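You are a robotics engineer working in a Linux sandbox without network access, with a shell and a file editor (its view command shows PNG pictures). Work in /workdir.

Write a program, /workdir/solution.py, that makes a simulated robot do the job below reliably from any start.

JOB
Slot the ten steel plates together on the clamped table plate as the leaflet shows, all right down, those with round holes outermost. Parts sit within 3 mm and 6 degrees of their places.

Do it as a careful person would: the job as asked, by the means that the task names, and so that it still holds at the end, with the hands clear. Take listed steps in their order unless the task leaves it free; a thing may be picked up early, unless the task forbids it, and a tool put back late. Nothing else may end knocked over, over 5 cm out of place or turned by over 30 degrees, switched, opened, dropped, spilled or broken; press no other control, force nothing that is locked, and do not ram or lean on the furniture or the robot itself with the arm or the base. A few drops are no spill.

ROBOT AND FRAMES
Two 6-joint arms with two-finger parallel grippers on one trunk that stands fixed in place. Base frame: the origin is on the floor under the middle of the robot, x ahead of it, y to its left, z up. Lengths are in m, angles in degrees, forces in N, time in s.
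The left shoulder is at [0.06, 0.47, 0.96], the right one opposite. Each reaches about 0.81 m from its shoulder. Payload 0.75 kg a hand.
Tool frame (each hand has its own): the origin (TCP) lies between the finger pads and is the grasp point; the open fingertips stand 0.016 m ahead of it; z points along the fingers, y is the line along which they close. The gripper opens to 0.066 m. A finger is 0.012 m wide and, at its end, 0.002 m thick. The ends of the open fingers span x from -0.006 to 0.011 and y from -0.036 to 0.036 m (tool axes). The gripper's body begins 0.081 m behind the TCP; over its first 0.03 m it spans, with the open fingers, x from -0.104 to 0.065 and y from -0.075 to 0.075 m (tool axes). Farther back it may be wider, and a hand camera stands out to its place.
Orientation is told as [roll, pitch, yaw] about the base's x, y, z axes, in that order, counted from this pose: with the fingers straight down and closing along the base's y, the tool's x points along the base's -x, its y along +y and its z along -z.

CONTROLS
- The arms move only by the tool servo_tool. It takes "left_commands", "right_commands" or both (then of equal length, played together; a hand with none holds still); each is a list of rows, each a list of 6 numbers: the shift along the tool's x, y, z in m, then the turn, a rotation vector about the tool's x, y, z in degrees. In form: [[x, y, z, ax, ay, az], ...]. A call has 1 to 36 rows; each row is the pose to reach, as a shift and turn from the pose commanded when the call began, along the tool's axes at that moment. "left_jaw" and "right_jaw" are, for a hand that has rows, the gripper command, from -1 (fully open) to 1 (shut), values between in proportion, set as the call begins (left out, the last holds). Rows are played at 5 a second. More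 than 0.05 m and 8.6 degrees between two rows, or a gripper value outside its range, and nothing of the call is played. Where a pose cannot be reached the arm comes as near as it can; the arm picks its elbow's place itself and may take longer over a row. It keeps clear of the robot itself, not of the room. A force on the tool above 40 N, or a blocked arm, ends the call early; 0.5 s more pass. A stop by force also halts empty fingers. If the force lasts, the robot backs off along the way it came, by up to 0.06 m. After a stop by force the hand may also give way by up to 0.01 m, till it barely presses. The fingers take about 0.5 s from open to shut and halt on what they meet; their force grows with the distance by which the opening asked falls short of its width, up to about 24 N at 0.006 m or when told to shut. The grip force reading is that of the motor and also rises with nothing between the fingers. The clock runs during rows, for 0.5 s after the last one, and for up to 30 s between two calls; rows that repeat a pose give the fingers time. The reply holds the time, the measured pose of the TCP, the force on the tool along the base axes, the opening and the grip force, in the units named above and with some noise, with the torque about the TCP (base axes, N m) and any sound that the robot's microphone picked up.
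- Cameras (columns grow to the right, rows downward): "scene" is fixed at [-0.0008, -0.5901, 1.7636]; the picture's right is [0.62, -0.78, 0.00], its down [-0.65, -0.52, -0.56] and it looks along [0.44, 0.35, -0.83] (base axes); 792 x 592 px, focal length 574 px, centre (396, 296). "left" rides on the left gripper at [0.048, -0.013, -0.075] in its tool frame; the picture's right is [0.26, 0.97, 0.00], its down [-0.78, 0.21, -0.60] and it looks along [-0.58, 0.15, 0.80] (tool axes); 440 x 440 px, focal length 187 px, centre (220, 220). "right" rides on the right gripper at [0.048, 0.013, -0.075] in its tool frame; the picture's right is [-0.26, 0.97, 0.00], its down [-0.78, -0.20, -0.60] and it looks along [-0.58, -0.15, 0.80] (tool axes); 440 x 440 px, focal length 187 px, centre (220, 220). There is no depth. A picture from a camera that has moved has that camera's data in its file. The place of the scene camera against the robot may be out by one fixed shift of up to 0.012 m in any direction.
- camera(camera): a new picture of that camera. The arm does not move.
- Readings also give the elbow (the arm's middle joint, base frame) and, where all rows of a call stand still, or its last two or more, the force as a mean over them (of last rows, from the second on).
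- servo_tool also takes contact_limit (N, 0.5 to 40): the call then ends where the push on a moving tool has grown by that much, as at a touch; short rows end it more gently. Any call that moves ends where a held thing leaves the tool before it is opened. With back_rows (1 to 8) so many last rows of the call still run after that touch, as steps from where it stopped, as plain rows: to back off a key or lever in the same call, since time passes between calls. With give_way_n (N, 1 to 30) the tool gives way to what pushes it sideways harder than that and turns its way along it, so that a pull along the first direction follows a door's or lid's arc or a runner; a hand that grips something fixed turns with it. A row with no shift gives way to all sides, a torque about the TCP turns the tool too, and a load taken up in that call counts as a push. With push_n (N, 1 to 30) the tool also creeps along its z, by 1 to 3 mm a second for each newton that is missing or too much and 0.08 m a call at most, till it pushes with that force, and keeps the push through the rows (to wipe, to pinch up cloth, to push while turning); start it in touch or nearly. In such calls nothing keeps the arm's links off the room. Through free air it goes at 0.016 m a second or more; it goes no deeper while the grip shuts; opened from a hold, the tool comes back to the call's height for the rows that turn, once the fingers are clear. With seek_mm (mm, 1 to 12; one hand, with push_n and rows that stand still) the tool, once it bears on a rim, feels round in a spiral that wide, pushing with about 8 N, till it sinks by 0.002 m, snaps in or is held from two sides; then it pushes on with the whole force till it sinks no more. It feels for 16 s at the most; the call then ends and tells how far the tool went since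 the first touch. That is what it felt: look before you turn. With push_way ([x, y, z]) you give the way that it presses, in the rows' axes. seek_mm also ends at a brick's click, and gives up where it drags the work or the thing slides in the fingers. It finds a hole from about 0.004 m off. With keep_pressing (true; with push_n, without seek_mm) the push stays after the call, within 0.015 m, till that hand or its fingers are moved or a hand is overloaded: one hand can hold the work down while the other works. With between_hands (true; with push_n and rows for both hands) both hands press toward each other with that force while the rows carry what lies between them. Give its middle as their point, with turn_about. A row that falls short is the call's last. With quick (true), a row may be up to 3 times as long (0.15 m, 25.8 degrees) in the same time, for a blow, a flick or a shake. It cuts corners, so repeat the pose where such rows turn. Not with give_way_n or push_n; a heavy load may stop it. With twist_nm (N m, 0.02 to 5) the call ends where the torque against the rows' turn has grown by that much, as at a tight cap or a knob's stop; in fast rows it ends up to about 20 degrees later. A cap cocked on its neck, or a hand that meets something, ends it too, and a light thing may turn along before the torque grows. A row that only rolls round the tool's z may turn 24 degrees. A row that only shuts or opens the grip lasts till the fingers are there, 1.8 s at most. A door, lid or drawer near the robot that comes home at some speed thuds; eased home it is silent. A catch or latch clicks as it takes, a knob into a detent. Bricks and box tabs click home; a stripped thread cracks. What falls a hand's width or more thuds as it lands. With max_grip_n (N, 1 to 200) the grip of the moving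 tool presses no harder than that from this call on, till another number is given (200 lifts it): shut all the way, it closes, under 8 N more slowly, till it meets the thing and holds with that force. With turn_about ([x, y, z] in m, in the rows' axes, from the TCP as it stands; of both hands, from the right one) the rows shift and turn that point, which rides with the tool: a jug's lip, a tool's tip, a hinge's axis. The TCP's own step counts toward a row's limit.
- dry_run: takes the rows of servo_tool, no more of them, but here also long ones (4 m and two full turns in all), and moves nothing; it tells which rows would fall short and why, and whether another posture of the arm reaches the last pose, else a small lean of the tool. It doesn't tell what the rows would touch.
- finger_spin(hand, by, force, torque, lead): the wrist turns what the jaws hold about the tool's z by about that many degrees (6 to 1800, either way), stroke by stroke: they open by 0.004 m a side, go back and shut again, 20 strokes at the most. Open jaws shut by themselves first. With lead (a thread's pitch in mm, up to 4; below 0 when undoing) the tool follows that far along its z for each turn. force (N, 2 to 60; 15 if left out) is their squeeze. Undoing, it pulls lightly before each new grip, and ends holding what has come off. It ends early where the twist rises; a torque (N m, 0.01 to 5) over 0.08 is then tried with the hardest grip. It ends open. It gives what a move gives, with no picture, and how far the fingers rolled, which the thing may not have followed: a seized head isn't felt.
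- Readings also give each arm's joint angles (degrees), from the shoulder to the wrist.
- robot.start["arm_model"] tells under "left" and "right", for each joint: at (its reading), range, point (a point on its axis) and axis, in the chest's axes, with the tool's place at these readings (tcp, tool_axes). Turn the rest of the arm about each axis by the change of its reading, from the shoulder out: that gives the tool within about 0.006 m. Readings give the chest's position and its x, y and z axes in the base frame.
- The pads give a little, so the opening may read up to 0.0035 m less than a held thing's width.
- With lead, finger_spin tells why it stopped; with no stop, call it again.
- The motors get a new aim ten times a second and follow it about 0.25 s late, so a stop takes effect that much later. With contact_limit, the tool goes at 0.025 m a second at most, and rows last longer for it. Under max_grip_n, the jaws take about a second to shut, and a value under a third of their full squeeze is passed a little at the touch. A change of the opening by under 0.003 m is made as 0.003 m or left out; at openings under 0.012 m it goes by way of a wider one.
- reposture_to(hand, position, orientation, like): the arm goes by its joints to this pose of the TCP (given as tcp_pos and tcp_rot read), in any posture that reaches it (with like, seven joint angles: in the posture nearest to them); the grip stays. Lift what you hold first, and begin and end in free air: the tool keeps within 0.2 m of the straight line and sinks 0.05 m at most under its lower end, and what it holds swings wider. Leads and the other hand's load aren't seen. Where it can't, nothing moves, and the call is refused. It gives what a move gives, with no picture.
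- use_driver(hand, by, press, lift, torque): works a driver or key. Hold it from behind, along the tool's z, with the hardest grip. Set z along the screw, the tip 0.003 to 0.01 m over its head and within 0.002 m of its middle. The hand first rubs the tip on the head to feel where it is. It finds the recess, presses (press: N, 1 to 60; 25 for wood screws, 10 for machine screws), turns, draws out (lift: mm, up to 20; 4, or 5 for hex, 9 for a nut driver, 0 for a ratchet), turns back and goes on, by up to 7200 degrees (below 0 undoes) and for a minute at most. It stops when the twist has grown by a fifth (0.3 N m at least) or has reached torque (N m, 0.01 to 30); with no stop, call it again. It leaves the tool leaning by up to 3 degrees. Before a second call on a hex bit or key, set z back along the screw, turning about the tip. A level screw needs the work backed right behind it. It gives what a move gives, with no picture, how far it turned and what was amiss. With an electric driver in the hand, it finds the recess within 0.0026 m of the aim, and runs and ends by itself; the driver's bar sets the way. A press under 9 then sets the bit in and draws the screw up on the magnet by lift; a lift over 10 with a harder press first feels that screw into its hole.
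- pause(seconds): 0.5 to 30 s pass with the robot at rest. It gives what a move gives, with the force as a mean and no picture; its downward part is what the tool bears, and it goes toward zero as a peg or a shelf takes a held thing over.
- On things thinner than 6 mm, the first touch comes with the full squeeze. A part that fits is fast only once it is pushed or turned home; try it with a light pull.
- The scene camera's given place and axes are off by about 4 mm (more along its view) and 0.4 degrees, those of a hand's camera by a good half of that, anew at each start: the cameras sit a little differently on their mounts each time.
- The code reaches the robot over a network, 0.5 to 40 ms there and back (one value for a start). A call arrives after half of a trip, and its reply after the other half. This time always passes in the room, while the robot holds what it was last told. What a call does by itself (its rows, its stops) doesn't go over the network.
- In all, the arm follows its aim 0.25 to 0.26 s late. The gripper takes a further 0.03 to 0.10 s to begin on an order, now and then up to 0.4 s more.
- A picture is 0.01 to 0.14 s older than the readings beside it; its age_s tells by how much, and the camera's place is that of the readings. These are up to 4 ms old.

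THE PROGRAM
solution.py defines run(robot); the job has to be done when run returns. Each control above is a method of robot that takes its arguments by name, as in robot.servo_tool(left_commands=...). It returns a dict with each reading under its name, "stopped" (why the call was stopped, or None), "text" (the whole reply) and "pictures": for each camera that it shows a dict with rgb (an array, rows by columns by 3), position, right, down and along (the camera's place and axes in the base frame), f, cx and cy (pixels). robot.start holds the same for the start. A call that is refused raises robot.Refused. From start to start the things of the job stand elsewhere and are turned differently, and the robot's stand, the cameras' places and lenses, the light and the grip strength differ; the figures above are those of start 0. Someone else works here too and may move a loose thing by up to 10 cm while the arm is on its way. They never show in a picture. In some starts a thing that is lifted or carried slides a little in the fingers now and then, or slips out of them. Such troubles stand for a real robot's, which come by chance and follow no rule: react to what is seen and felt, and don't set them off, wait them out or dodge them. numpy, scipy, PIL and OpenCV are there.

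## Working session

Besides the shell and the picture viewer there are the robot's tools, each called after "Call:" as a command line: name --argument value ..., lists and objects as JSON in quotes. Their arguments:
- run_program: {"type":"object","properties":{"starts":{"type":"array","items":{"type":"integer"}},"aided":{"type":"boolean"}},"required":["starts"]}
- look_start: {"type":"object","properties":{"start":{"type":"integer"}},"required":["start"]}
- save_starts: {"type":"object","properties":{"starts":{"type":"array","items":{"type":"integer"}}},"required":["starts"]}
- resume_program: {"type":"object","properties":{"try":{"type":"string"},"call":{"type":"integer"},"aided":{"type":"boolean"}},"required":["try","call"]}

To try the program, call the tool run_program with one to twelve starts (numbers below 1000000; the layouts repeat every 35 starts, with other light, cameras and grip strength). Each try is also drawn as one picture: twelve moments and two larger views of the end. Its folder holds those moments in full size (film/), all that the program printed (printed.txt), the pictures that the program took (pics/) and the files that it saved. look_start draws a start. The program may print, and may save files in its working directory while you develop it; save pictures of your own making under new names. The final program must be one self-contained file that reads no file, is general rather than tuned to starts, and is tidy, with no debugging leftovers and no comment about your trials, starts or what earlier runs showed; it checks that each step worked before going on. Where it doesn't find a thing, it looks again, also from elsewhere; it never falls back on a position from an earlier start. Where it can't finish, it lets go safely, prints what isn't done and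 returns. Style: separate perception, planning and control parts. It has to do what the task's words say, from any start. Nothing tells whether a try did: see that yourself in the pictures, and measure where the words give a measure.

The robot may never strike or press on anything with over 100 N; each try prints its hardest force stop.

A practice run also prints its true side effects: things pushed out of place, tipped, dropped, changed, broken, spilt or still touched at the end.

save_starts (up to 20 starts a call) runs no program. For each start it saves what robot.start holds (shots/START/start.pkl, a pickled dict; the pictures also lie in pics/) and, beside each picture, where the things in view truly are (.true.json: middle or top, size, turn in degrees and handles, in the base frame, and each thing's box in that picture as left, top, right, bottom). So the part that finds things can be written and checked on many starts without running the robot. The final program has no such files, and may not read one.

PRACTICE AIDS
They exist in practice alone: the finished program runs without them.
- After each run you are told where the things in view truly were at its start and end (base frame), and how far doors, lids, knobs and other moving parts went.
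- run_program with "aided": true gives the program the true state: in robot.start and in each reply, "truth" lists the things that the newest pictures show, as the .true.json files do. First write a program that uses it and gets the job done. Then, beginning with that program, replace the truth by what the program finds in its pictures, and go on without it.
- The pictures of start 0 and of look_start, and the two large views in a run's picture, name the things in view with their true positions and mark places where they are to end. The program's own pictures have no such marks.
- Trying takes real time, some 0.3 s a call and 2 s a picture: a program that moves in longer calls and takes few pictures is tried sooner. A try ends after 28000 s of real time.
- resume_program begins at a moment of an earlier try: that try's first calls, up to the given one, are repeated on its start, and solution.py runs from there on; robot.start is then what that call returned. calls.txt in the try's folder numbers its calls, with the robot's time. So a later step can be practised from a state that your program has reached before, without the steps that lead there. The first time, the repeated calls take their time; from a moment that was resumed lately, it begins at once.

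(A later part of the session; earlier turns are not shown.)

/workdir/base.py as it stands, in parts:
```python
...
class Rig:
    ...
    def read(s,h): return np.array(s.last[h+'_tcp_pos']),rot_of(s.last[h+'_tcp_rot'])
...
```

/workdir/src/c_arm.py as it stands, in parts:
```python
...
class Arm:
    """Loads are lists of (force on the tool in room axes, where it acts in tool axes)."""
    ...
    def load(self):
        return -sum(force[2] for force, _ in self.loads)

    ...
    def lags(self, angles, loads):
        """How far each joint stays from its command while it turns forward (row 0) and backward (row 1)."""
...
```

```bash
cd /workdir; grep -A3 "> carry" runs/013_start2/log.txt | grep -v "^#" | cut -c1-150; grep -A2 "> carry" runs/013_start9/log.txt | grep -v "^#" | cut -c1-150 | tail -22; cat p3.py
```

```text
> carry
   go l [-1.5 -0.4 -5.4  0.3  0.6 -0.1] q [ 4. 66. 31. 31. 82. 88.] F [-2.6, -0.4, -9.8] w 0.0038
   go l [ 0.7 -0.2  0.9  0.  -0.3 -0.1] q [ 4. 66. 22. 31. 89. 93.] F [19.7, -1.5, -6.2] w 0.0038
   go l [ -1.1   1.5 -10.3   0.5   0.7   0.2] q [ 19.  66.  24.  29.  80. 105.] F [8.6, -2.8, -4.3] w 0.0038
--
> carry
   go l [-1.5 -1.  -1.8  0.1  0.4 -0.2] q [ 5. 32. 96. 38. 57. 71.] F [-1.7, 0.3, -9.9] w 0.0038
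   go l [ 0.   0.5 -2.9 -0.1  0.1 -0.1] q [ 38.  49.  52.  22.  51. 113.] F [-16.8, 12.7, -3.6] w 0.0038
--
> carry
   go l [ 0.6 -0.5  0.6  0.3  0.2 -0.1] q [ 4. 50. 60. 33. 71. 82.] F [3.3, -0.7, -8.5] w 0.0038
   go l [-0.2  0.6 -2.2 -0.   0.2 -0. ] q [ 26.  58.  37.  24.  58. 102.] F [-20.0, 10.3, -4.4] w 0.0038
--
> carry
   go l [ 1.7  2.3  0.4  0.   0.7 -0.1] q [ 4. 43. 75. 34. 69. 80.] F [6.2, -0.7, -9.0] w 0.0038
   go l [ 0.5  0.2  1.5 -0.1 -0.3 -0. ] q [ 41.  40.  70.  22.  42. 113.] F [-11.2, 10.4, -3.0] w 0.0038
--
> carry
   go r [-0.1  0.4 -1.1 -0.3  0.2  0.3] q [  10.   23.  110.  -14.   21. -161.] F [-1.1, -0.6, -8.9] w 0.0038
   go r [-0.5 -0.7 -0.3  0.  -0.1  0.1] q [  47.   48.   51.  -23.   63. -128.] F [-12.8, -14.8, -3.6] w 0.0038
--
> carry
   go r [ 2.   1.3 -0.9 -0.1  0.6  0.2] q [  23.   26.  108.  -39.   20. -126.] F [-1.0, -0.2, -7.7] w 0.0038
   go r [-2.1  0.9  1.6 -0.1 -0.2  0.1] q [  51.   50.   51.  -25.   50. -116.] F [-12.8, -15.2, -2.9] w 0.0038
--
> carry
   go l [ 0.6  1.3 -0.1  0.2 -0.   0. ] q [  52.   55.   49.  -38.   53. -109.] F [-2.2, 2.7, -7.3] w 0.0038
   go l [ 2.2  1.   2.  -0.4 -0.1  0.4] q [  48.   41.   69.  -41.   48. -110.] F [11.3, -13.5, -4.9] w 0.0038
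--
> carry
   go r [0.6 2.9 0.  0.3 0.3 0.4] q [  35.   32.  100.  -52.   26. -104.] F [-1.1, -1.4, -8.7] w 0.0038
   go r [ 0.2  1.1 -1.   0.2 -0.2  0.3] q [  52.   52.   50.  -31.   50. -112.] F [-12.3, -16.3, -2.2] w 0.0038
--
> carry
   go l [-0.2 -0.1 -1.2  0.1  0.2  0.2] q [  53.   55.   48.  -37.   53. -109.] F [-1.6, 2.5, -7.8] w 0.0038
   go l [ 0.6  2.1 -0.   0.5 -0.2 -0.3] q [  52.   50.   53.  -39.   56. -114.] F [12.8, -16.8, -4.8] w 0.0038
--
> carry
   go r [-2.1  1.9 -2.  -0.3  0.5  0.6] q [ 41.  35.  97. -66.  29. -87.] F [6.7, 7.6, -9.2] w 0.0038
   go r [-0.3  1.1  0.7 -0.2 -0.   0.2] q [  54.   53.   50.  -43.   57. -109.] F [-11.3, -17.2, -2.0] w 0.0038
--
> carry
   go r [ 0.4  1.5 -0.2 -0.   0.5  0.3] q [  29.   28.  105.  -48.   22. -112.] F [-1.2, -1.0, -9.1] w 0.0038
   go r [ 0.5 -0.7  0.8 -0.1 -0.2  0.1] q [  51.   51.   51.  -28.   50. -114.] F [-12.3, -16.2, -2.6] w 0.0038
--
> carry
   go l [ 0.6 -1.4  2.2 -0.4 -0.  -0. ] q [  52.   55.   48.  -37.   53. -110.] F [4.7, -5.2, -6.9] w 0.0038
   go l [-0.6  0.2  0.  -0.2 -0.   0.1] q [  45.   34.   82.  -44.   42. -108.] F [9.7, -10.9, -5.1] w 0.0038
--
> carry
   go r [ 0.5 -0.5 -0.5 -0.2  0.4  0. ] q [  16.   25.  108.  -20.   23. -150.] F [-2.3, -0.6, -8.8] w 0.0038
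   go r [0.8 0.4 0.2 0.  0.1 0.3] q [  44.   40.   69.  -25.   54. -126.] F [-9.4, -9.1, -0.9] w 0.0038
   go l [ 1.2  1.8 -0.   0.3  0.6  0.1] q [ 4. 40. 81. 35. 62. 75.] F [3.2, 0.6, -9.2] w 0.0036
   go l [ 1.4 -1.5 -0.9 -0.3 -0.   0.1] q [ 42.  39.  72.  23.  38. 111.] F [-9.1, 8.8, -2.5] w 0.0036
--
> carry
   go r [-0.4 -0.3  0.1 -0.3  0.1  0.1] q [   8.   23.  110.  -10.   23. -162.] F [0.2, 0.5, -9.6] w 0.0036
   go r [ 0.8  0.   0.4 -0.3 -0.1  0.3] q [  46.   48.   51.  -20.   64. -127.] F [-11.8, -12.4, -3.6] w 0.0036
--
> carry
   go r [-0.6 -0.1 -1.1 -0.   0.2  0. ] q [  22.   25.  109.  -35.   20. -127.] F [0.4, -1.0, -8.8] w 0.0036
   go r [-0.4 -0.5  1.   0.   0.1 -0.3] q [  49.   50.   50.  -22.   51. -116.] F [-10.9, -14.0, -2.3] w 0.0036
--
> carry
   go l [-0.3  0.2  0.9  0.   0.2  0.1] q [  54.   55.   49.  -39.   53. -110.] F [1.6, -0.5, -7.5] w 0.0036
   go l [-0.6 -0.   1.7 -0.2 -0.3 -0.1] q [  50.   39.   73.  -45.   45. -107.] F [8.7, -12.3, -4.9] w 0.0036
--
> carry
   go r [ 1.6  0.   0.3  0.  -0.3  0. ] q [  34.   31.  101.  -50.   26. -103.] F [4.2, 2.2, -7.1] w 0.0036
   go r [-0.3 -0.5 -2.5 -0.   0.1  0. ] q [  51.   51.   51.  -29.   51. -111.] F [-10.5, -14.4, -2.6] w 0.0036
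--
> carry
   go l [ -0.2   4.4 -25.7   1.5   1.2  -0.1] q [  54.   57.   49.  -38.   52. -111.] F [11.0, -8.2, -20.3] w 0.0036
run / run2 / g / carry / bring / move / move / track / track / send the left arm was stopped: stopped in row 6 (left hand): the force on the tool pass
for f in 'a_head b_track c_arm d_sight e_plan'.split(): exec(open('src/%s.py'%f).read())
import pickle
np.set_printoptions(suppress=True,linewidth=220,precision=1)
class Rb: pass
r=Rb(); r.start=pickle.load(open('shots/2/start.pkl','rb')); L=Arm(r,'left'); R=Arm(r,'right')
T=pose((0.58,0.005,0.754)); seats=[T@shift(x)@turn('z',90) for x in LONG_SEATS]
rib=[Plate(seats[2],LONG,False)]
print('far seat: along, lean, depth -> least tilt, clearance closed / fork at tilt, +4deg')
for along in (0.08,0.10,0.115):
  for lean in (10,20,26,32,38):
    out=''
    for depth in (0.004,-0.004):
        g=grip_pose(along,lean,depth)
        t=least_tilt(L,lambda t:perched(seats[3],t,0,0)@g,10,DEG)
        out+=' | d%+.0f tilt %d'%(depth*1000,t)+' %s'%np.array([1000*clearance(gripper_skin(wedged(seats[3],tt)@g,w),rib) for tt in(t,t+4) for w in(0.004,FORK)])
    print(along,lean,out)
print('righting: seat, offset -> tilt, clearance to nearer plate')
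for k in (3,2,1):
  for off in (0.02,0.1):
    for lean in (20,32):
        t=least_tilt(L,lambda t:fork_pose(seats[k],off,lean,t,0.002),0,DEG)
        print(k,off,lean,t,np.array([1000*clearance(gripper_skin(fork_pose(seats[k],off,lean,t,a),w),[Plate(seats[k-1],LONG,False)]) for a,w in((0.002,FORK),(0.012,FORK),(0.006,0.026))]))
```

```bash
cd /workdir; sed -n 1,64p runs/013_start3/log.txt | cut -c1-170; echo ...; sed -n '118,$p' runs/013_start3/log.txt | cut -c1-170 | head -30
```

```text
=== plate [0.66 0.31 0.75] to [0.6  0.01 0.75]
> reach_for
   go l [-0.1 -0.1  0.3  0.2 -0.   0.1] q [ 3. 62. 37. 32. 79. 87.] F [-18.8, 0.5, 1.6] w 0.0205
#0  l surprise [-7.6 -0.9  1.4  0.   3.6 -0.7] sup 0.62
      plate moved [ 0.1  0.7  0.4  0.6 -0.1  0. ] sup [0.67] off [305.1 -52.3  -5.6   0.6  -0.1   0. ] tabs [[-50.2, -11.6], [-50.2, -11.4]] t 2.6
   go l [ 1.4 -1.2  3.3 -0.2 -0.4  0. ] q [ 3. 64. 36. 33. 75. 85.] F [-7.3, -0.7, 2.8] w 0.0205
#1  l surprise [-0.6  0.  -1.1 -0.1  0.3  0. ] sup 0.63
      plate moved [ 0.2 -0.7  0.  -0.7  0.   0. ] sup [0.7] off [305.3 -53.   -5.5  -0.   -0.1   0. ] tabs [[-51.0, -11.6], [-51.0, -11.4]] t 2.7
   go l [-0.3  0.4  0.4 -0.1  0.3 -0.3] q [ 3. 66. 36. 33. 74. 84.] F [3.2, -0.1, 3.1] w 0.0205
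> carry
   go l [ 1.6  1.6  0.8  0.4 -0.6 -0.1] q [ 3. 66. 31. 33. 79. 88.] F [-4.7, 0.2, -7.7] w 0.0037
   go l [-2.   1.4 -9.9  0.4  0.5 -0.2] q [ 3. 66. 26. 32. 86. 91.] F [2.8, -0.2, -9.2] w 0.0037
   go l [ 1.5 -0.5  1.4 -0.1 -0.5  0.2] q [ 18.  65.  25.  31.  78. 104.] F [15.5, -4.1, -6.6] w 0.0037
   go l [ 1.2 -0.4 -0.5 -0.4 -0.2  0.2] q [ 34.  65.  26.  22.  58. 114.] F [7.7, -4.8, -2.2] w 0.0037
#2  l surprise [-3.   5.2 -8.4  1.7  0.5  0.2] sup 0.62 r surprise [-2.1  4.8 -0.5  0.7  0.4 -0.6] sup 0.71
      plate moved [ 0.  -3.3 -0.7 -0.2 -0.1  0. ] sup [0.69 0.66] off [  6.   -1.5  55.1 -12.7  -1.6   0.3] tabs [[-1.3, 47.5], [-0.5, 50.1]] t 3.2
   TRUTH long plain rib [0.602, 0.01, 0.831] -90.0 13 [0.8, 0.861] mine [601.67  10.35 830.58] tilt 12.8
> set_down
   go l [ 0.1 -1.3 -1.2 -0.2 -0.2  0. ] q [ 34.  66.  33.  25.  50. 109.] F [8.6, -5.6, -3.1] w 0.0037
#3  l surprise [ 4.   1.   0.5 -0.2 -0.1  0.1] sup 0.68 r surprise [ 0.   1.   0.2  0.1 -0.1  0. ] sup 0.71
      plate moved [-0.1 -0.   0.3  0.  -0.1 -0. ] sup [0.71 0.64] off [ -0.8  -4.8  22.2 -14.2   0.4   0.1] tabs [[-4.4, 16.2], [-4.2, 15.5]] t 3.1
   go l [ 0.8 -0.3 -0.1 -0.2 -0.1 -0. ] q [ 35.  66.  35.  26.  49. 108.] F [4.0, -3.1, -2.7] w 0.0037
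   go l [-1.7 -2.4  0.3 -0.7 -0.  -0.1] q [ 35.  65.  37.  27.  47. 107.] F [7.4, -4.9, 4.3] w 0.0037
> drag_in
> creep
     nudge [-1.7 -2.1  1.  -0.7  0.5 -0.1] F [-4.2, 2.4, 5.6]
     nudge [-2.  -2.5  0.9 -0.3  0.4  0.1] F [8.9, -6.6, 5.8]
     nudge [-1.9 -2.4  1.  -0.3  0.4  0.1] F [4.8, -4.3, 4.9]
     nudge [-1.6 -2.2  1.  -0.2  0.2 -0.1] F [-4.4, 1.4, 7.7]
     nudge [-1.6 -2.1  0.9 -0.   0.1 -0.1] F [-4.7, -0.9, 7.9]
     nudge [-1.7 -2.4  0.9 -0.1 -0.1 -0.1] F [5.8, -8.0, 9.0]
     nudge [-1.3 -2.2  0.9  0.   0.  -0.2] F [-3.6, -2.0, 9.5]
     nudge [-1.6 -2.3  0.9 -0.1 -0.  -0.2] F [6.7, -10.2, 8.8]
     nudge [-1.4 -2.2  0.9 -0.1 -0.1 -0.3] F [3.8, -8.3, 8.1]
     nudge [-1.6 -1.9  0.7 -0.1 -0.2 -0.2] F [-7.2, -2.9, 9.1]
     nudge [-1.4 -1.9  0.8 -0.2  0.1 -0.1] F [-7.6, -3.6, 8.1]
     nudge [-1.3 -1.9  0.8 -0.2  0.2 -0.1] F [-10.0, -2.6, 9.5]
     nudge [11.  12.6  0.7  0.9 -1.   0.6] F [-6.1, 0.2, 7.6]
     nudge [11.  12.3  0.6  0.7 -1.2  0.9] F [11.1, -8.3, 9.1]
> creep
     nudge [12.7 12.2  0.4  0.8 -1.7  1. ] F [14.1, -9.7, 8.6]
     nudge [11.4 12.3  0.2  0.9 -1.1  1. ] F [15.2, -7.4, 9.5]
     nudge [10.1 12.1  0.1  0.7 -0.8  0.6] F [-1.3, 3.4, 7.2]
     nudge [ 9.7 11.9  0.2  0.5 -0.6  0.7] F [18.8, -7.0, 8.3]
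     nudge [ 6.9 10.3  0.3  0.2  0.4  1.2] F [-2.6, 6.8, 8.8]
     nudge [ 4.   5.1  0.8 -0.2  0.8  1. ] F [12.8, -1.5, 10.6]
     nudge [ 2.2  2.7 -0.  -0.2  0.2  0.5] F [1.8, 2.7, 9.4]
     nudge [ 0.9  0.5  0.3 -0.1 -0.3 -0. ] F [15.8, -4.3, 10.8]
     nudge [-4.8 -3.  -3.3  0.7 -0.  -0.9] F [-4.1, 6.4, 3.9]
   go l [-2.5 -2.4  0.1 -0.2 -0.  -0.2] q [ 35.  64.  41.  26.  44. 106.] F [2.9, -4.0, 0.0] w 0.0037
#4  l surprise [ 4.3  2.8 -1.6  0.4  0.1  0.1] sup 0.64 r surprise [-0.2  0.4  0.  -0.   0.   0. ] sup 0.70
      plate moved [-0.1 -0.3  1.2 -0.5  0.3  0.3] sup [0.76 0.76] off [  0.4   0.9   2.5 -15.4   0.2   0. ] tabs [[1.3, -3.7], [1.3, -4.0]] t 3.5
> let_go
> stand_up
   go l [ 2.4 -1.1  8.4 -0.5 -0.5 -0. ] q [ 35.  64.  39.  23.  41. 107.] F [6.1, -4.4, -1.5] w 0.0127
#5  l surprise [ 1.3  0.2 -1.1 -0.1  0.   0.1] sup 0.66 r surprise [-0.1  0.2  0.1 -0.   0.  -0. ] sup 0.70
      plate moved [0.4 0.1 0.2 6.8 0.1 0. ] sup [0.77 0.78] off [0.4 0.1 0.2 6.8 0.1 0. ] tabs [[2.7, -5.4], [2.8, -5.6]] t 2.8
   go l [-1.7  2.2 -9.5  0.4  0.5  0.2] q [ 36.  64.  41.  23.  41. 107.] F [9.0, -4.8, -1.1] w 0.0127
#6  l surprise [ 0.2  0.2  0.4  0.  -0.   0. ] sup 0.64 r surprise [-0.1  0.1  0.1 -0.  -0.  -0. ] sup 0.70
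      plate moved [ 0.5  0.2  0.3 -0.4 -0.  -0. ] sup [0.79 0.76] off [ 0.5  0.2  0.3 -0.4 -0.  -0. ] tabs [[2.2, -5.7], [2.1, -5.7]] t 2.5
> withdraw
   go l [ 0.5  0.4 -2.5  0.4  0.2  0.1] q [ 36.  61.  39.  21.  46. 110.] F [0.0, -0.1, -5.4] w 0.0167
#7  l surprise [ 0.2  0.3 -0.3  0.1 -0.1  0.1] sup 0.63 r surprise [-0.2  0.  -0.1  0.  -0.1 -0. ] sup 0.71 t 3.9
   LEANS [np.float64(-0.0)]
...
=== plate [0.61 0.31 0.75] to [0.66 0.01 0.75]
> reach_for
   go l [-0.3 -0.4 -0.4 -0.1  0.1 -0.1] q [ 4. 48. 65. 35. 65. 79.] F [1.8, -0.9, 3.1] w 0.0198
#15  l surprise [ 2.3  0.5  0.2 -0.3 -0.2  0.1] sup 0.70
      plate moved [-0.2  0.1  0.  -0.3  0.   0.1] sup [0.62] off [304.8  49.1  -6.   -0.3   0.    0.1] tabs [[51.0, -12.0], [51.1, -12.0]] t 1.4
   go l [-0.4 -1.  -2.   0.   0.2  0. ] q [ 4. 49. 67. 35. 63. 77.] F [2.7, 0.1, 2.9] w 0.0198
#16  l surprise [ 0.9  0.1  0.5 -0.1 -0.1  0. ] sup 0.71
      plate moved [ 0.1 -0.1 -0.  -0.1  0.1  0. ] sup [0.61] off [304.8  49.   -6.   -0.3   0.1   0.1] tabs [[51.0, -11.9], [51.1, -12.1]] t 1.5
   go l [-2.1 -0.8 -2.8 -0.   0.8 -0.3] q [ 4. 51. 67. 36. 62. 76.] F [-6.6, -0.4, 3.0] w 0.0198
> carry
   go l [ 1.2  1.3  1.5  0.5 -0.6 -0. ] q [ 4. 48. 66. 35. 64. 78.] F [8.3, -0.2, -9.6] w 0.004
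   go l [ 1.2 -0.4  1.8  0.  -0.4 -0.2] q [ 26.  59.  36.  26.  56. 101.] F [-19.1, 9.5, -3.5] w 0.0037
#17  l surprise [ 0.9 -1.4 -1.4 -0.1  0.4 -0.2] sup 0.63 r surprise [ 1.  -0.9  1.   0.2  0.  -0.2] sup 0.75
      plate moved [ 0.7  4.8 -0.7  5.5 -0.2 -0.2] sup [0.72 0.56] off [ 83.8   2.5  83.4 -11.   -0.1  -0.6] tabs [[3.8, 77.0], [2.8, 77.3]] t 3.2
   TRUTH long holed plate [0.651, 0.089, 0.86] -90.0 17 [0.833, 0.888] mine [648.35  88.78 859.04] tilt 11.0
> set_down
   go l [ 1.5 -0.9  1.8 -0.2 -0.5  0.1] q [26. 60. 45. 30. 43. 93.] F [2.3, -1.0, -0.5] w 0.0037
#18  l surprise [ 2.4 -0.3  0.3 -0.3 -0.2  0. ] sup 0.65 r surprise [ 1.1  0.8  0.5  0.1 -0.3  0.1] sup 0.74
      plate moved [-0.  -4.7  0.4 -5.5 -0.1  0.2] sup [0.68 0.76] off [ 83.4  -9.2  26.3 -20.2   0.4   0.4] tabs [[-9.7, 20.4], [-9.1, 19.6]] t 3.6
   go l [ 2.3 -0.1  0.3 -0.  -0.3  0.4] q [26. 60. 47. 31. 42. 93.] F [7.3, -3.6, -2.5] w 0.0037
   go l [-2.   0.2 -1.9  0.1  0.6 -0.1] q [26. 60. 48. 31. 43. 93.] F [-5.5, 2.8, -2.1] w 0.0037
   go l [ 3.6 -1.   6.9 -0.5 -0.8  0. ] q [26. 60. 47. 31. 42. 92.] F [-6.4, 1.7, -7.8] w 0.0037
   go l [-0.3  0.1 -5.3  0.1  0.2  0.1] q [26. 60. 48. 31. 41. 92.] F [6.2, -2.0, -4.2] w 0.0037
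   go l [ 0.6 -0.4 -0.4  0.  -0.4  0.3] q [26. 60. 48. 31. 42. 93.] F [-0.1, -0.1, -8.2] w 0.0037
   go l [ 1.3  2.1 -0.3 -0.2 -0.   0.2] q [26. 60. 49. 32. 40. 91.] F [11.6, -2.7, 5.9] w 0.0037
> slide_on
#19  l surprise [-0.7 -1.3  0.3 -0.1  0.1 -0.3] sup 0.69 r surprise [-0.2  0.1  0.1 -0.  -0.   0. ] sup 0.76
      plate moved [ 0.4 -0.2 -0.5 -0.4 -0.6  0. ] sup [0.67 0.71] off [ 86.   -0.3   6.1 -19.7  -0.4   0.1] tabs [[-0.6, -0.5], [-0.3, 0.1]] t 2.8
> let_go
   go l [-3.4  1.8 -2.5  0.2  0.8 -0.2] q [17. 56. 55. 35. 49. 84.] F [-1.6, -0.3, -3.4] w 0.0127
```

```bash
cd /workdir; sed -n '96,141p' runs/013_start2/log.txt | cut -c1-170; echo; awk '/slide_on/{f=1} f{print; n++} n>26{exit}' runs/013_start9/log.txt | cut -c1-170
```

```text
   go l [-0.2  0.6 -2.2 -0.   0.2 -0. ] q [ 26.  58.  37.  24.  58. 102.] F [-20.0, 10.3, -4.4] w 0.0038
#16  l surprise [ 0.9 -0.   0.1  0.1  0.   0. ] sup 0.68 r surprise [ 0.3 -1.7 -2.6 -0.2  0.5  0.2] sup 0.71
      plate moved [ 0.1 -0.   0.  -0.1  0.  -0. ] sup [0.61 0.61] off [ 85.7  -0.6  82.9 -18.9  -0.1  -0.1] tabs [[-0.6, 76.5], [-0.7, 76.6]] t 3.2
   TRUTH long holed plate [0.648, 0.091, 0.858] -90.0 19 [0.831, 0.885] mine [648.48  90.68 857.7 ] tilt 18.9
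> set_down
   go l [ 1.5 -2.2 -1.2 -0.3  0.4  0.2] q [ 26.  68.  28.  25.  60. 102.] F [-16.8, 7.4, -2.6] w 0.0038
#17  l surprise [-0.1 -0.5  0.   0.1 -0.   0. ] sup 0.70 r surprise [ 1.3  0.3  0.6  0.2 -0.4 -0.1] sup 0.70
      plate moved [ 0.   0.1  0.1  0.2 -0.1 -0. ] sup [0.68 0.76] off [ 82.2  -1.3  21.2 -15.    0.1   0.3] tabs [[-1.2, 15.0], [-0.7, 14.8]] t 5.2
   go l [ 0.4 -1.4 -0.  -0.3 -0.1  0.3] q [ 26.  68.  29.  26.  59. 102.] F [2.7, -1.0, -2.6] w 0.0038
   go l [ 1.1 -0.3 -0.8  0.2 -0.4 -0.1] q [ 26.  68.  29.  26.  59. 101.] F [9.6, -5.4, -8.0] w 0.0038
   go l [ 1.2 -1.2  3.6 -0.4 -0.1  0.2] q [ 26.  69.  28.  26.  60. 102.] F [14.6, -7.3, -7.5] w 0.0038
   go l [-0.5  0.9 -1.3  0.3  0.1  0. ] q [ 26.  68.  29.  26.  59. 102.] F [-15.0, 7.7, -2.0] w 0.0038
   go l [ 0.5 -0.1 -0.3 -0.1 -0.1  0.1] q [ 26.  69.  29.  26.  59. 102.] F [-5.5, 2.5, -8.5] w 0.0038
   go l [-0.8 -0.4 -0.   0.1  0.1  0.1] q [ 26.  69.  30.  26.  58. 101.] F [-21.4, 10.9, 0.2] w 0.0038
> slide_on
#18  l surprise [ 0.2 -0.3  0.1  0.2  0.  -0. ] sup 0.69 r surprise [-0.  0. -0. -0. -0.  0.] sup 0.70
      plate moved [ 0.1  0.  -0.1  0.1 -0.2  0. ] sup [0.66 0.68] off [ 84.7   0.8   6.1 -14.7  -0.5   0. ] tabs [[1.1, -0.6], [1.3, 0.2]] t 2.9
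> let_go
   go l [ 0.  -1.  -0.1  0.2 -0.3 -0.2] q [18. 58. 49. 32. 55. 88.] F [20.4, -6.5, -4.0] w 0.0128
#19  l surprise [ 0.6  0.4  0.4  0.2 -0.   0.1] sup 0.68 r surprise [ 0.  0.  0.  0.  0. -0.] sup 0.71
      plate moved [ 5.3  1.6  0.  -1.3  0.2 -2.3] sup [0.73 0.65] off [ 90.    2.2   6.  -15.3  -0.1  -2.3] tabs [[4.6, -0.7], [0.6, -0.0]] t 3.8
#20  l surprise [ 0.1  0.1 -0.1 -0.1  0.1  0. ] sup 0.69 r surprise [ 0.1  0.1 -0.  -0.  -0.  -0. ] sup 0.72
      plate moved [ 0.7  1.3 -1.7  0.9 -0.4 -0.3] sup [0.68 0.68] off [ 90.7  -3.4   5.7 -13.3  -0.2  -0.4] tabs [[-2.5, -0.8], [-3.2, -0.4]] t 4.2
   go l [-0.   1.5  0.7  0.3  0.2 -0.2] q [23. 58. 50. 30. 48. 91.] F [-5.5, 4.8, 2.2] w 0.0038
   go l [ 0.5  1.5  0.2  0.3 -0.1 -0.3] q [27. 58. 52. 28. 40. 92.] F [6.0, -1.4, 0.5] w 0.0038
#21  l surprise [ 0.6  0.3 -0.2  0.  -0.   0.1] sup 0.67 r surprise [ 0.  -0.1  0.   0.   0.   0. ] sup 0.70
      plate moved [ 0.3 -0.7 -0.4 -0.7 -0.3  0.1] sup [0.7  0.69] off [  7.3  -1.2   5.8 -23.4  -0.5  -0.1] tabs [[-1.8, -1.0], [-1.8, -0.1]] t 3.3
> drag_in
> creep
     nudge [ 0.2  2.   1.1  0.3  0.5 -0. ] F [6.2, -1.4, 1.8]
     nudge [-0.5  1.4 -0.3  0.2  0.4  0. ] F [-1.9, 2.3, 1.9]
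     nudge [-2.1 -1.   0.7  0.2  0.7 -0.3] F [7.3, -1.4, 2.7]
     nudge [-1.6 -0.3 -1.8 -0.1  0.1 -0.4] F [11.9, -4.0, 4.3]
> creep
   go l [-0.3 -0.6 -0.3  0.1 -0.3 -0.5] q [28. 58. 53. 29. 39. 91.] F [-5.5, 1.7, -0.4] w 0.0038
#22  l surprise [ 0.2  0.4 -0.3  0.   0.   0.1] sup 0.75 r surprise [ 0.1  0.  -0.1 -0.   0.  -0. ] sup 0.68
      plate moved [ 0.2 -2.3 -0.2 -2.1 -0.2  0.4] sup [0.73 0.68] off [ -0.1   1.3   2.9 -25.9  -0.1  -0. ] tabs [[0.5, -3.5], [0.5, -3.3]] t 3.4
> let_go
> stand_up
   go l [ 0.4 -0.7  2.7  0.  -0.  -0.3] q [27. 58. 54. 31. 31. 84.] F [3.2, -2.6, 1.8] w 0.0128
#23  l surprise [ 0.7  0.7  0.1 -0.   0.  -0. ] sup 0.72 r surprise [-0.1  0.1  0.2  0.  -0.   0. ] sup 0.70
      plate moved [ 0.1  0.  -0.1  0.2 -0.  -0. ] sup [0.77 0.58] off [ 0.1  0.  -0.1  0.2 -0.  -0. ] tabs [[2.1, -6.1], [2.0, -6.1]] t 2.9
> withdraw
   go l [-1.6  1.1 -2.3 -0.   0.2 -0.2] q [27. 54. 54. 29. 34. 87.] F [-2.0, 0.4, -4.9] w 0.0168
#24  l surprise [ 0.4  0.1  0.2  0.   0.1 -0. ] sup 0.70 r surprise [ 0. -0. -0.  0. -0. -0.] sup 0.67 t 4.0
   LEANS [np.float64(-0.0), np.float64(-0.0), np.float64(-0.0)]

> slide_on
#18  l surprise [ 1.  -0.  -0.9 -0.4  0.5 -0.1] sup 0.61 r surprise [-0.1  0.3  0.1 -0.1  0.  -0.1] sup 0.54
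      plate moved [ 0.6 -0.2 -1.5 -0.5 -0.8 -0. ] sup [0.6  0.66] off [ 86.3  -1.6   5.2 -18.4  -0.4   0.2] tabs [[-1.8, -1.5], [-1.4, -0.8]] t 3.1
> let_go
   go l [-1.1 -1.1 -1.3 -0.   0.1 -0.3] q [18. 56. 53. 32. 51. 85.] F [15.7, -5.9, -5.8] w 0.0137
#19  l surprise [ 1.1 -0.4 -0.4  0.1  0.3  0. ] sup 0.61 r surprise [ 0.1  0.1 -0.1 -0.  -0.  -0. ] sup 0.56
      plate moved [ 9.1 -1.2 -1.6 -3.7  0.3 -1.2] sup [0.66 0.64] off [ 95.5  -3.7   5.  -17.7   0.2  -1.3] tabs [[-2.5, -1.3], [-4.7, -1.3]] t 3.9
#20  l surprise [ 0.1 -0.   0.2  0.1  0.1 -0.1] sup 0.63 r surprise [ 0.1  0.1 -0.1 -0.   0.  -0. ] sup 0.56
      plate moved [ 0.3  0.3 -0.6  0.4 -0.2 -0.2] sup [0.54 0.6 ] off [ 95.9  -5.6   4.8 -13.1  -0.   -0.5] tabs [[-4.5, -1.6], [-5.5, -1.5]] t 2.7
   go l [-0.2  1.2 -0.9  0.2  0.3 -0.1] q [24. 56. 54. 30. 44. 89.] F [-0.2, 1.0, 0.5] w 0.0036
   go l [ 0.7  0.9  0.3  0.1  0.3 -0.3] q [28. 56. 55. 29. 36. 89.] F [4.0, -1.9, 0.4] w 0.0036
#21  l surprise [ 1.1  0.2 -0.8 -0.4  0.1 -0. ] sup 0.64 r surprise [-0.   0.2  0.1 -0.   0.1 -0. ] sup 0.54
      plate moved [ 0.8 -0.6 -1.3 -0.4 -1.1  0.1] sup [0.61 0.64] off [  6.6  -1.4   5.2 -23.   -0.7   0.1] tabs [[-2.1, -1.6], [-1.7, -0.5]] t 3.4
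> drag_in
> creep
     nudge [1.  3.1 0.5 0.5 0.8 0.4] F [5.7, -1.8, 1.5]
     nudge [-1.3  0.1  0.7  0.5  0.9  0.1] F [6.9, -2.4, 0.0]
     nudge [-0.8  0.3  0.1  0.5  0.8  0.1] F [9.2, -5.2, 2.1]
> creep
   go l [-0.   0.3  0.5  0.6  0.  -0.3] q [29. 56. 56. 30. 34. 88.] F [4.1, -2.8, 1.2] w 0.0036
#22  l surprise [ 0.7  0.2 -1.  -0.4  0.2  0. ] sup 0.64 r surprise [ 0.1  0.1 -0.1 -0.   0.  -0. ] sup 0.54
      plate moved [ 0.1 -1.2 -0.  -0.9 -0.1  0.3] sup [0.58 0.62] off [  0.6   0.8   2.3 -24.6  -0.3   0. ] tabs [[0.1, -4.2], [0.2, -3.8]] t 2.7
> let_go
> stand_up
   go l [ 1.2 -0.3  1.9  0.   0.2  0.1] q [28. 57. 57. 31. 27. 82.] F [3.0, -0.9, 1.4] w 0.0137
#23  l surprise [ 1.1 -0.4 -0.7  0.1  0.3  0. ] sup 0.64 r surprise [-0.1 -0.2  0.1  0.  -0.   0. ] sup 0.54
      plate moved [ 0.2  0.1 -1.1  1.7  0.2 -0.1] sup [0.7 0.5] off [ 0.2  0.1 -1.1  1.7  0.2 -0.1] tabs [[2.4, -6.9], [2.2, -7.2]] t 3.0
```

```bash
cd /workdir; df -h . | tail -1; ls runs/013_start2/pics | head -8; cat > an6.py <<'E'
for f in 'a_head b_track c_arm d_sight e_plan'.split(): exec(open('src/%s.py'%f).read())
import pickle,glob
np.set_printoptions(suppress=True,linewidth=220,precision=2)
class Rb: pass
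rows=[]
for s in (2,3,4,7,8,9):
    r=Rb(); r.start=pickle.load(open('shots/%d/start.pkl'%s,'rb')); A={h:Arm(r,h) for h in('left','right')}
    for d in pickle.load(open('runs/013_start%d/data.pkl'%s,'rb')):
        want=np.degrees(d['goal']-d['q0'])
        if want[1]<-0.8 and d['loads']:
            a=A[d['hand']]; pl=np.degrees(a.lags(d['q0'],d['loads'])[1,1]); pl2=np.degrees(a.lags(d['goal'],d['loads'])[1,1])
            if max(pl,pl2)>3.3: print(s,d['hand'][0],'q',np.degrees(d['q0'][1:3]).round(0),'want',want[1].round(1),'pred %.2f %.2f'%(pl,pl2),'lag %.2f err %.2f'%(np.degrees(d['q']-d['cmd'])[1],np.degrees(d['q']-d['goal'])[1]),'L%.1f'%-sum(f[2] for f,_ in d['loads']),d['F'])
E
python3 an6.py
```

```text
/dev/vda        252G  2.7G   79G   4% /
000_left.json
000_left.png
000_right.json
000_right.png
000_scene.json
000_scene.png
006_left.json
006_left.png
2 l q [53. 61.] want -3.0 pred 3.62 3.62 lag 3.68 err 0.06 L3.7 [3.3, -0.7, -8.5]
2 l q [46. 76.] want -3.3 pred 3.34 3.34 lag 3.34 err 0.16 L3.7 [6.2, -0.7, -9.0]
2 l q [43. 75.] want -2.9 pred 3.35 3.76 lag 0.69 err -0.20 L3.7 [-11.2, 10.4, -3.0]
2 l q [57. 50.] want -2.6 pred 3.72 3.72 lag 3.62 err -0.01 L2.5 [-2.2, 2.7, -7.3]
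2 l q [55. 49.] want -13.5 pred 3.72 3.44 lag 3.29 err -0.07 L2.5 [11.3, -13.5, -4.9]
2 l q [57. 50.] want -2.6 pred 3.72 3.72 lag 4.08 err 0.45 L2.5 [-1.6, 2.5, -7.8]
2 l q [55. 48.] want -5.0 pred 3.73 3.64 lag 3.23 err -0.31 L2.5 [12.8, -16.8, -4.8]
2 l q [58. 50.] want -2.6 pred 3.67 3.67 lag 3.55 err 0.05 L2.3 [4.7, -5.2, -6.9]
2 l q [55. 48.] want -20.6 pred 3.68 3.20 lag 2.86 err -0.16 L2.3 [9.7, -10.9, -5.1]
3 l q [51. 67.] want -3.2 pred 3.58 3.58 lag 3.58 err -0.14 L3.7 [8.3, -0.2, -9.6]
4 l q [54. 61.] want -3.0 pred 3.61 3.61 lag 4.04 err 0.31 L3.7 [0.4, -0.3, -9.9]
7 l q [54. 61.] want -3.1 pred 3.62 3.62 lag 3.62 err 0.11 L3.7 [3.1, -1.2, -9.5]
8 l q [54. 61.] want -3.2 pred 3.61 3.61 lag 4.05 err 0.46 L3.7 [-2.0, 0.1, -8.5]
9 l q [54. 59.] want -3.1 pred 3.63 3.63 lag 3.90 err 0.29 L3.7 [0.2, -0.3, -9.2]
9 l q [40. 81.] want -1.3 pred 3.29 3.74 lag 1.16 err 0.37 L3.7 [-9.1, 8.8, -2.5]
9 l q [57. 51.] want -2.7 pred 3.71 3.71 lag 3.99 err 0.19 L2.5 [1.6, -0.5, -7.5]
9 l q [55. 49.] want -15.0 pred 3.71 3.40 lag 3.14 err -0.35 L2.5 [8.7, -12.3, -4.9]
9 l q [57. 50.] want -2.6 pred 3.72 3.72 lag 6.21 err 2.56 L2.5 [11.0, -8.2, -20.3]
```

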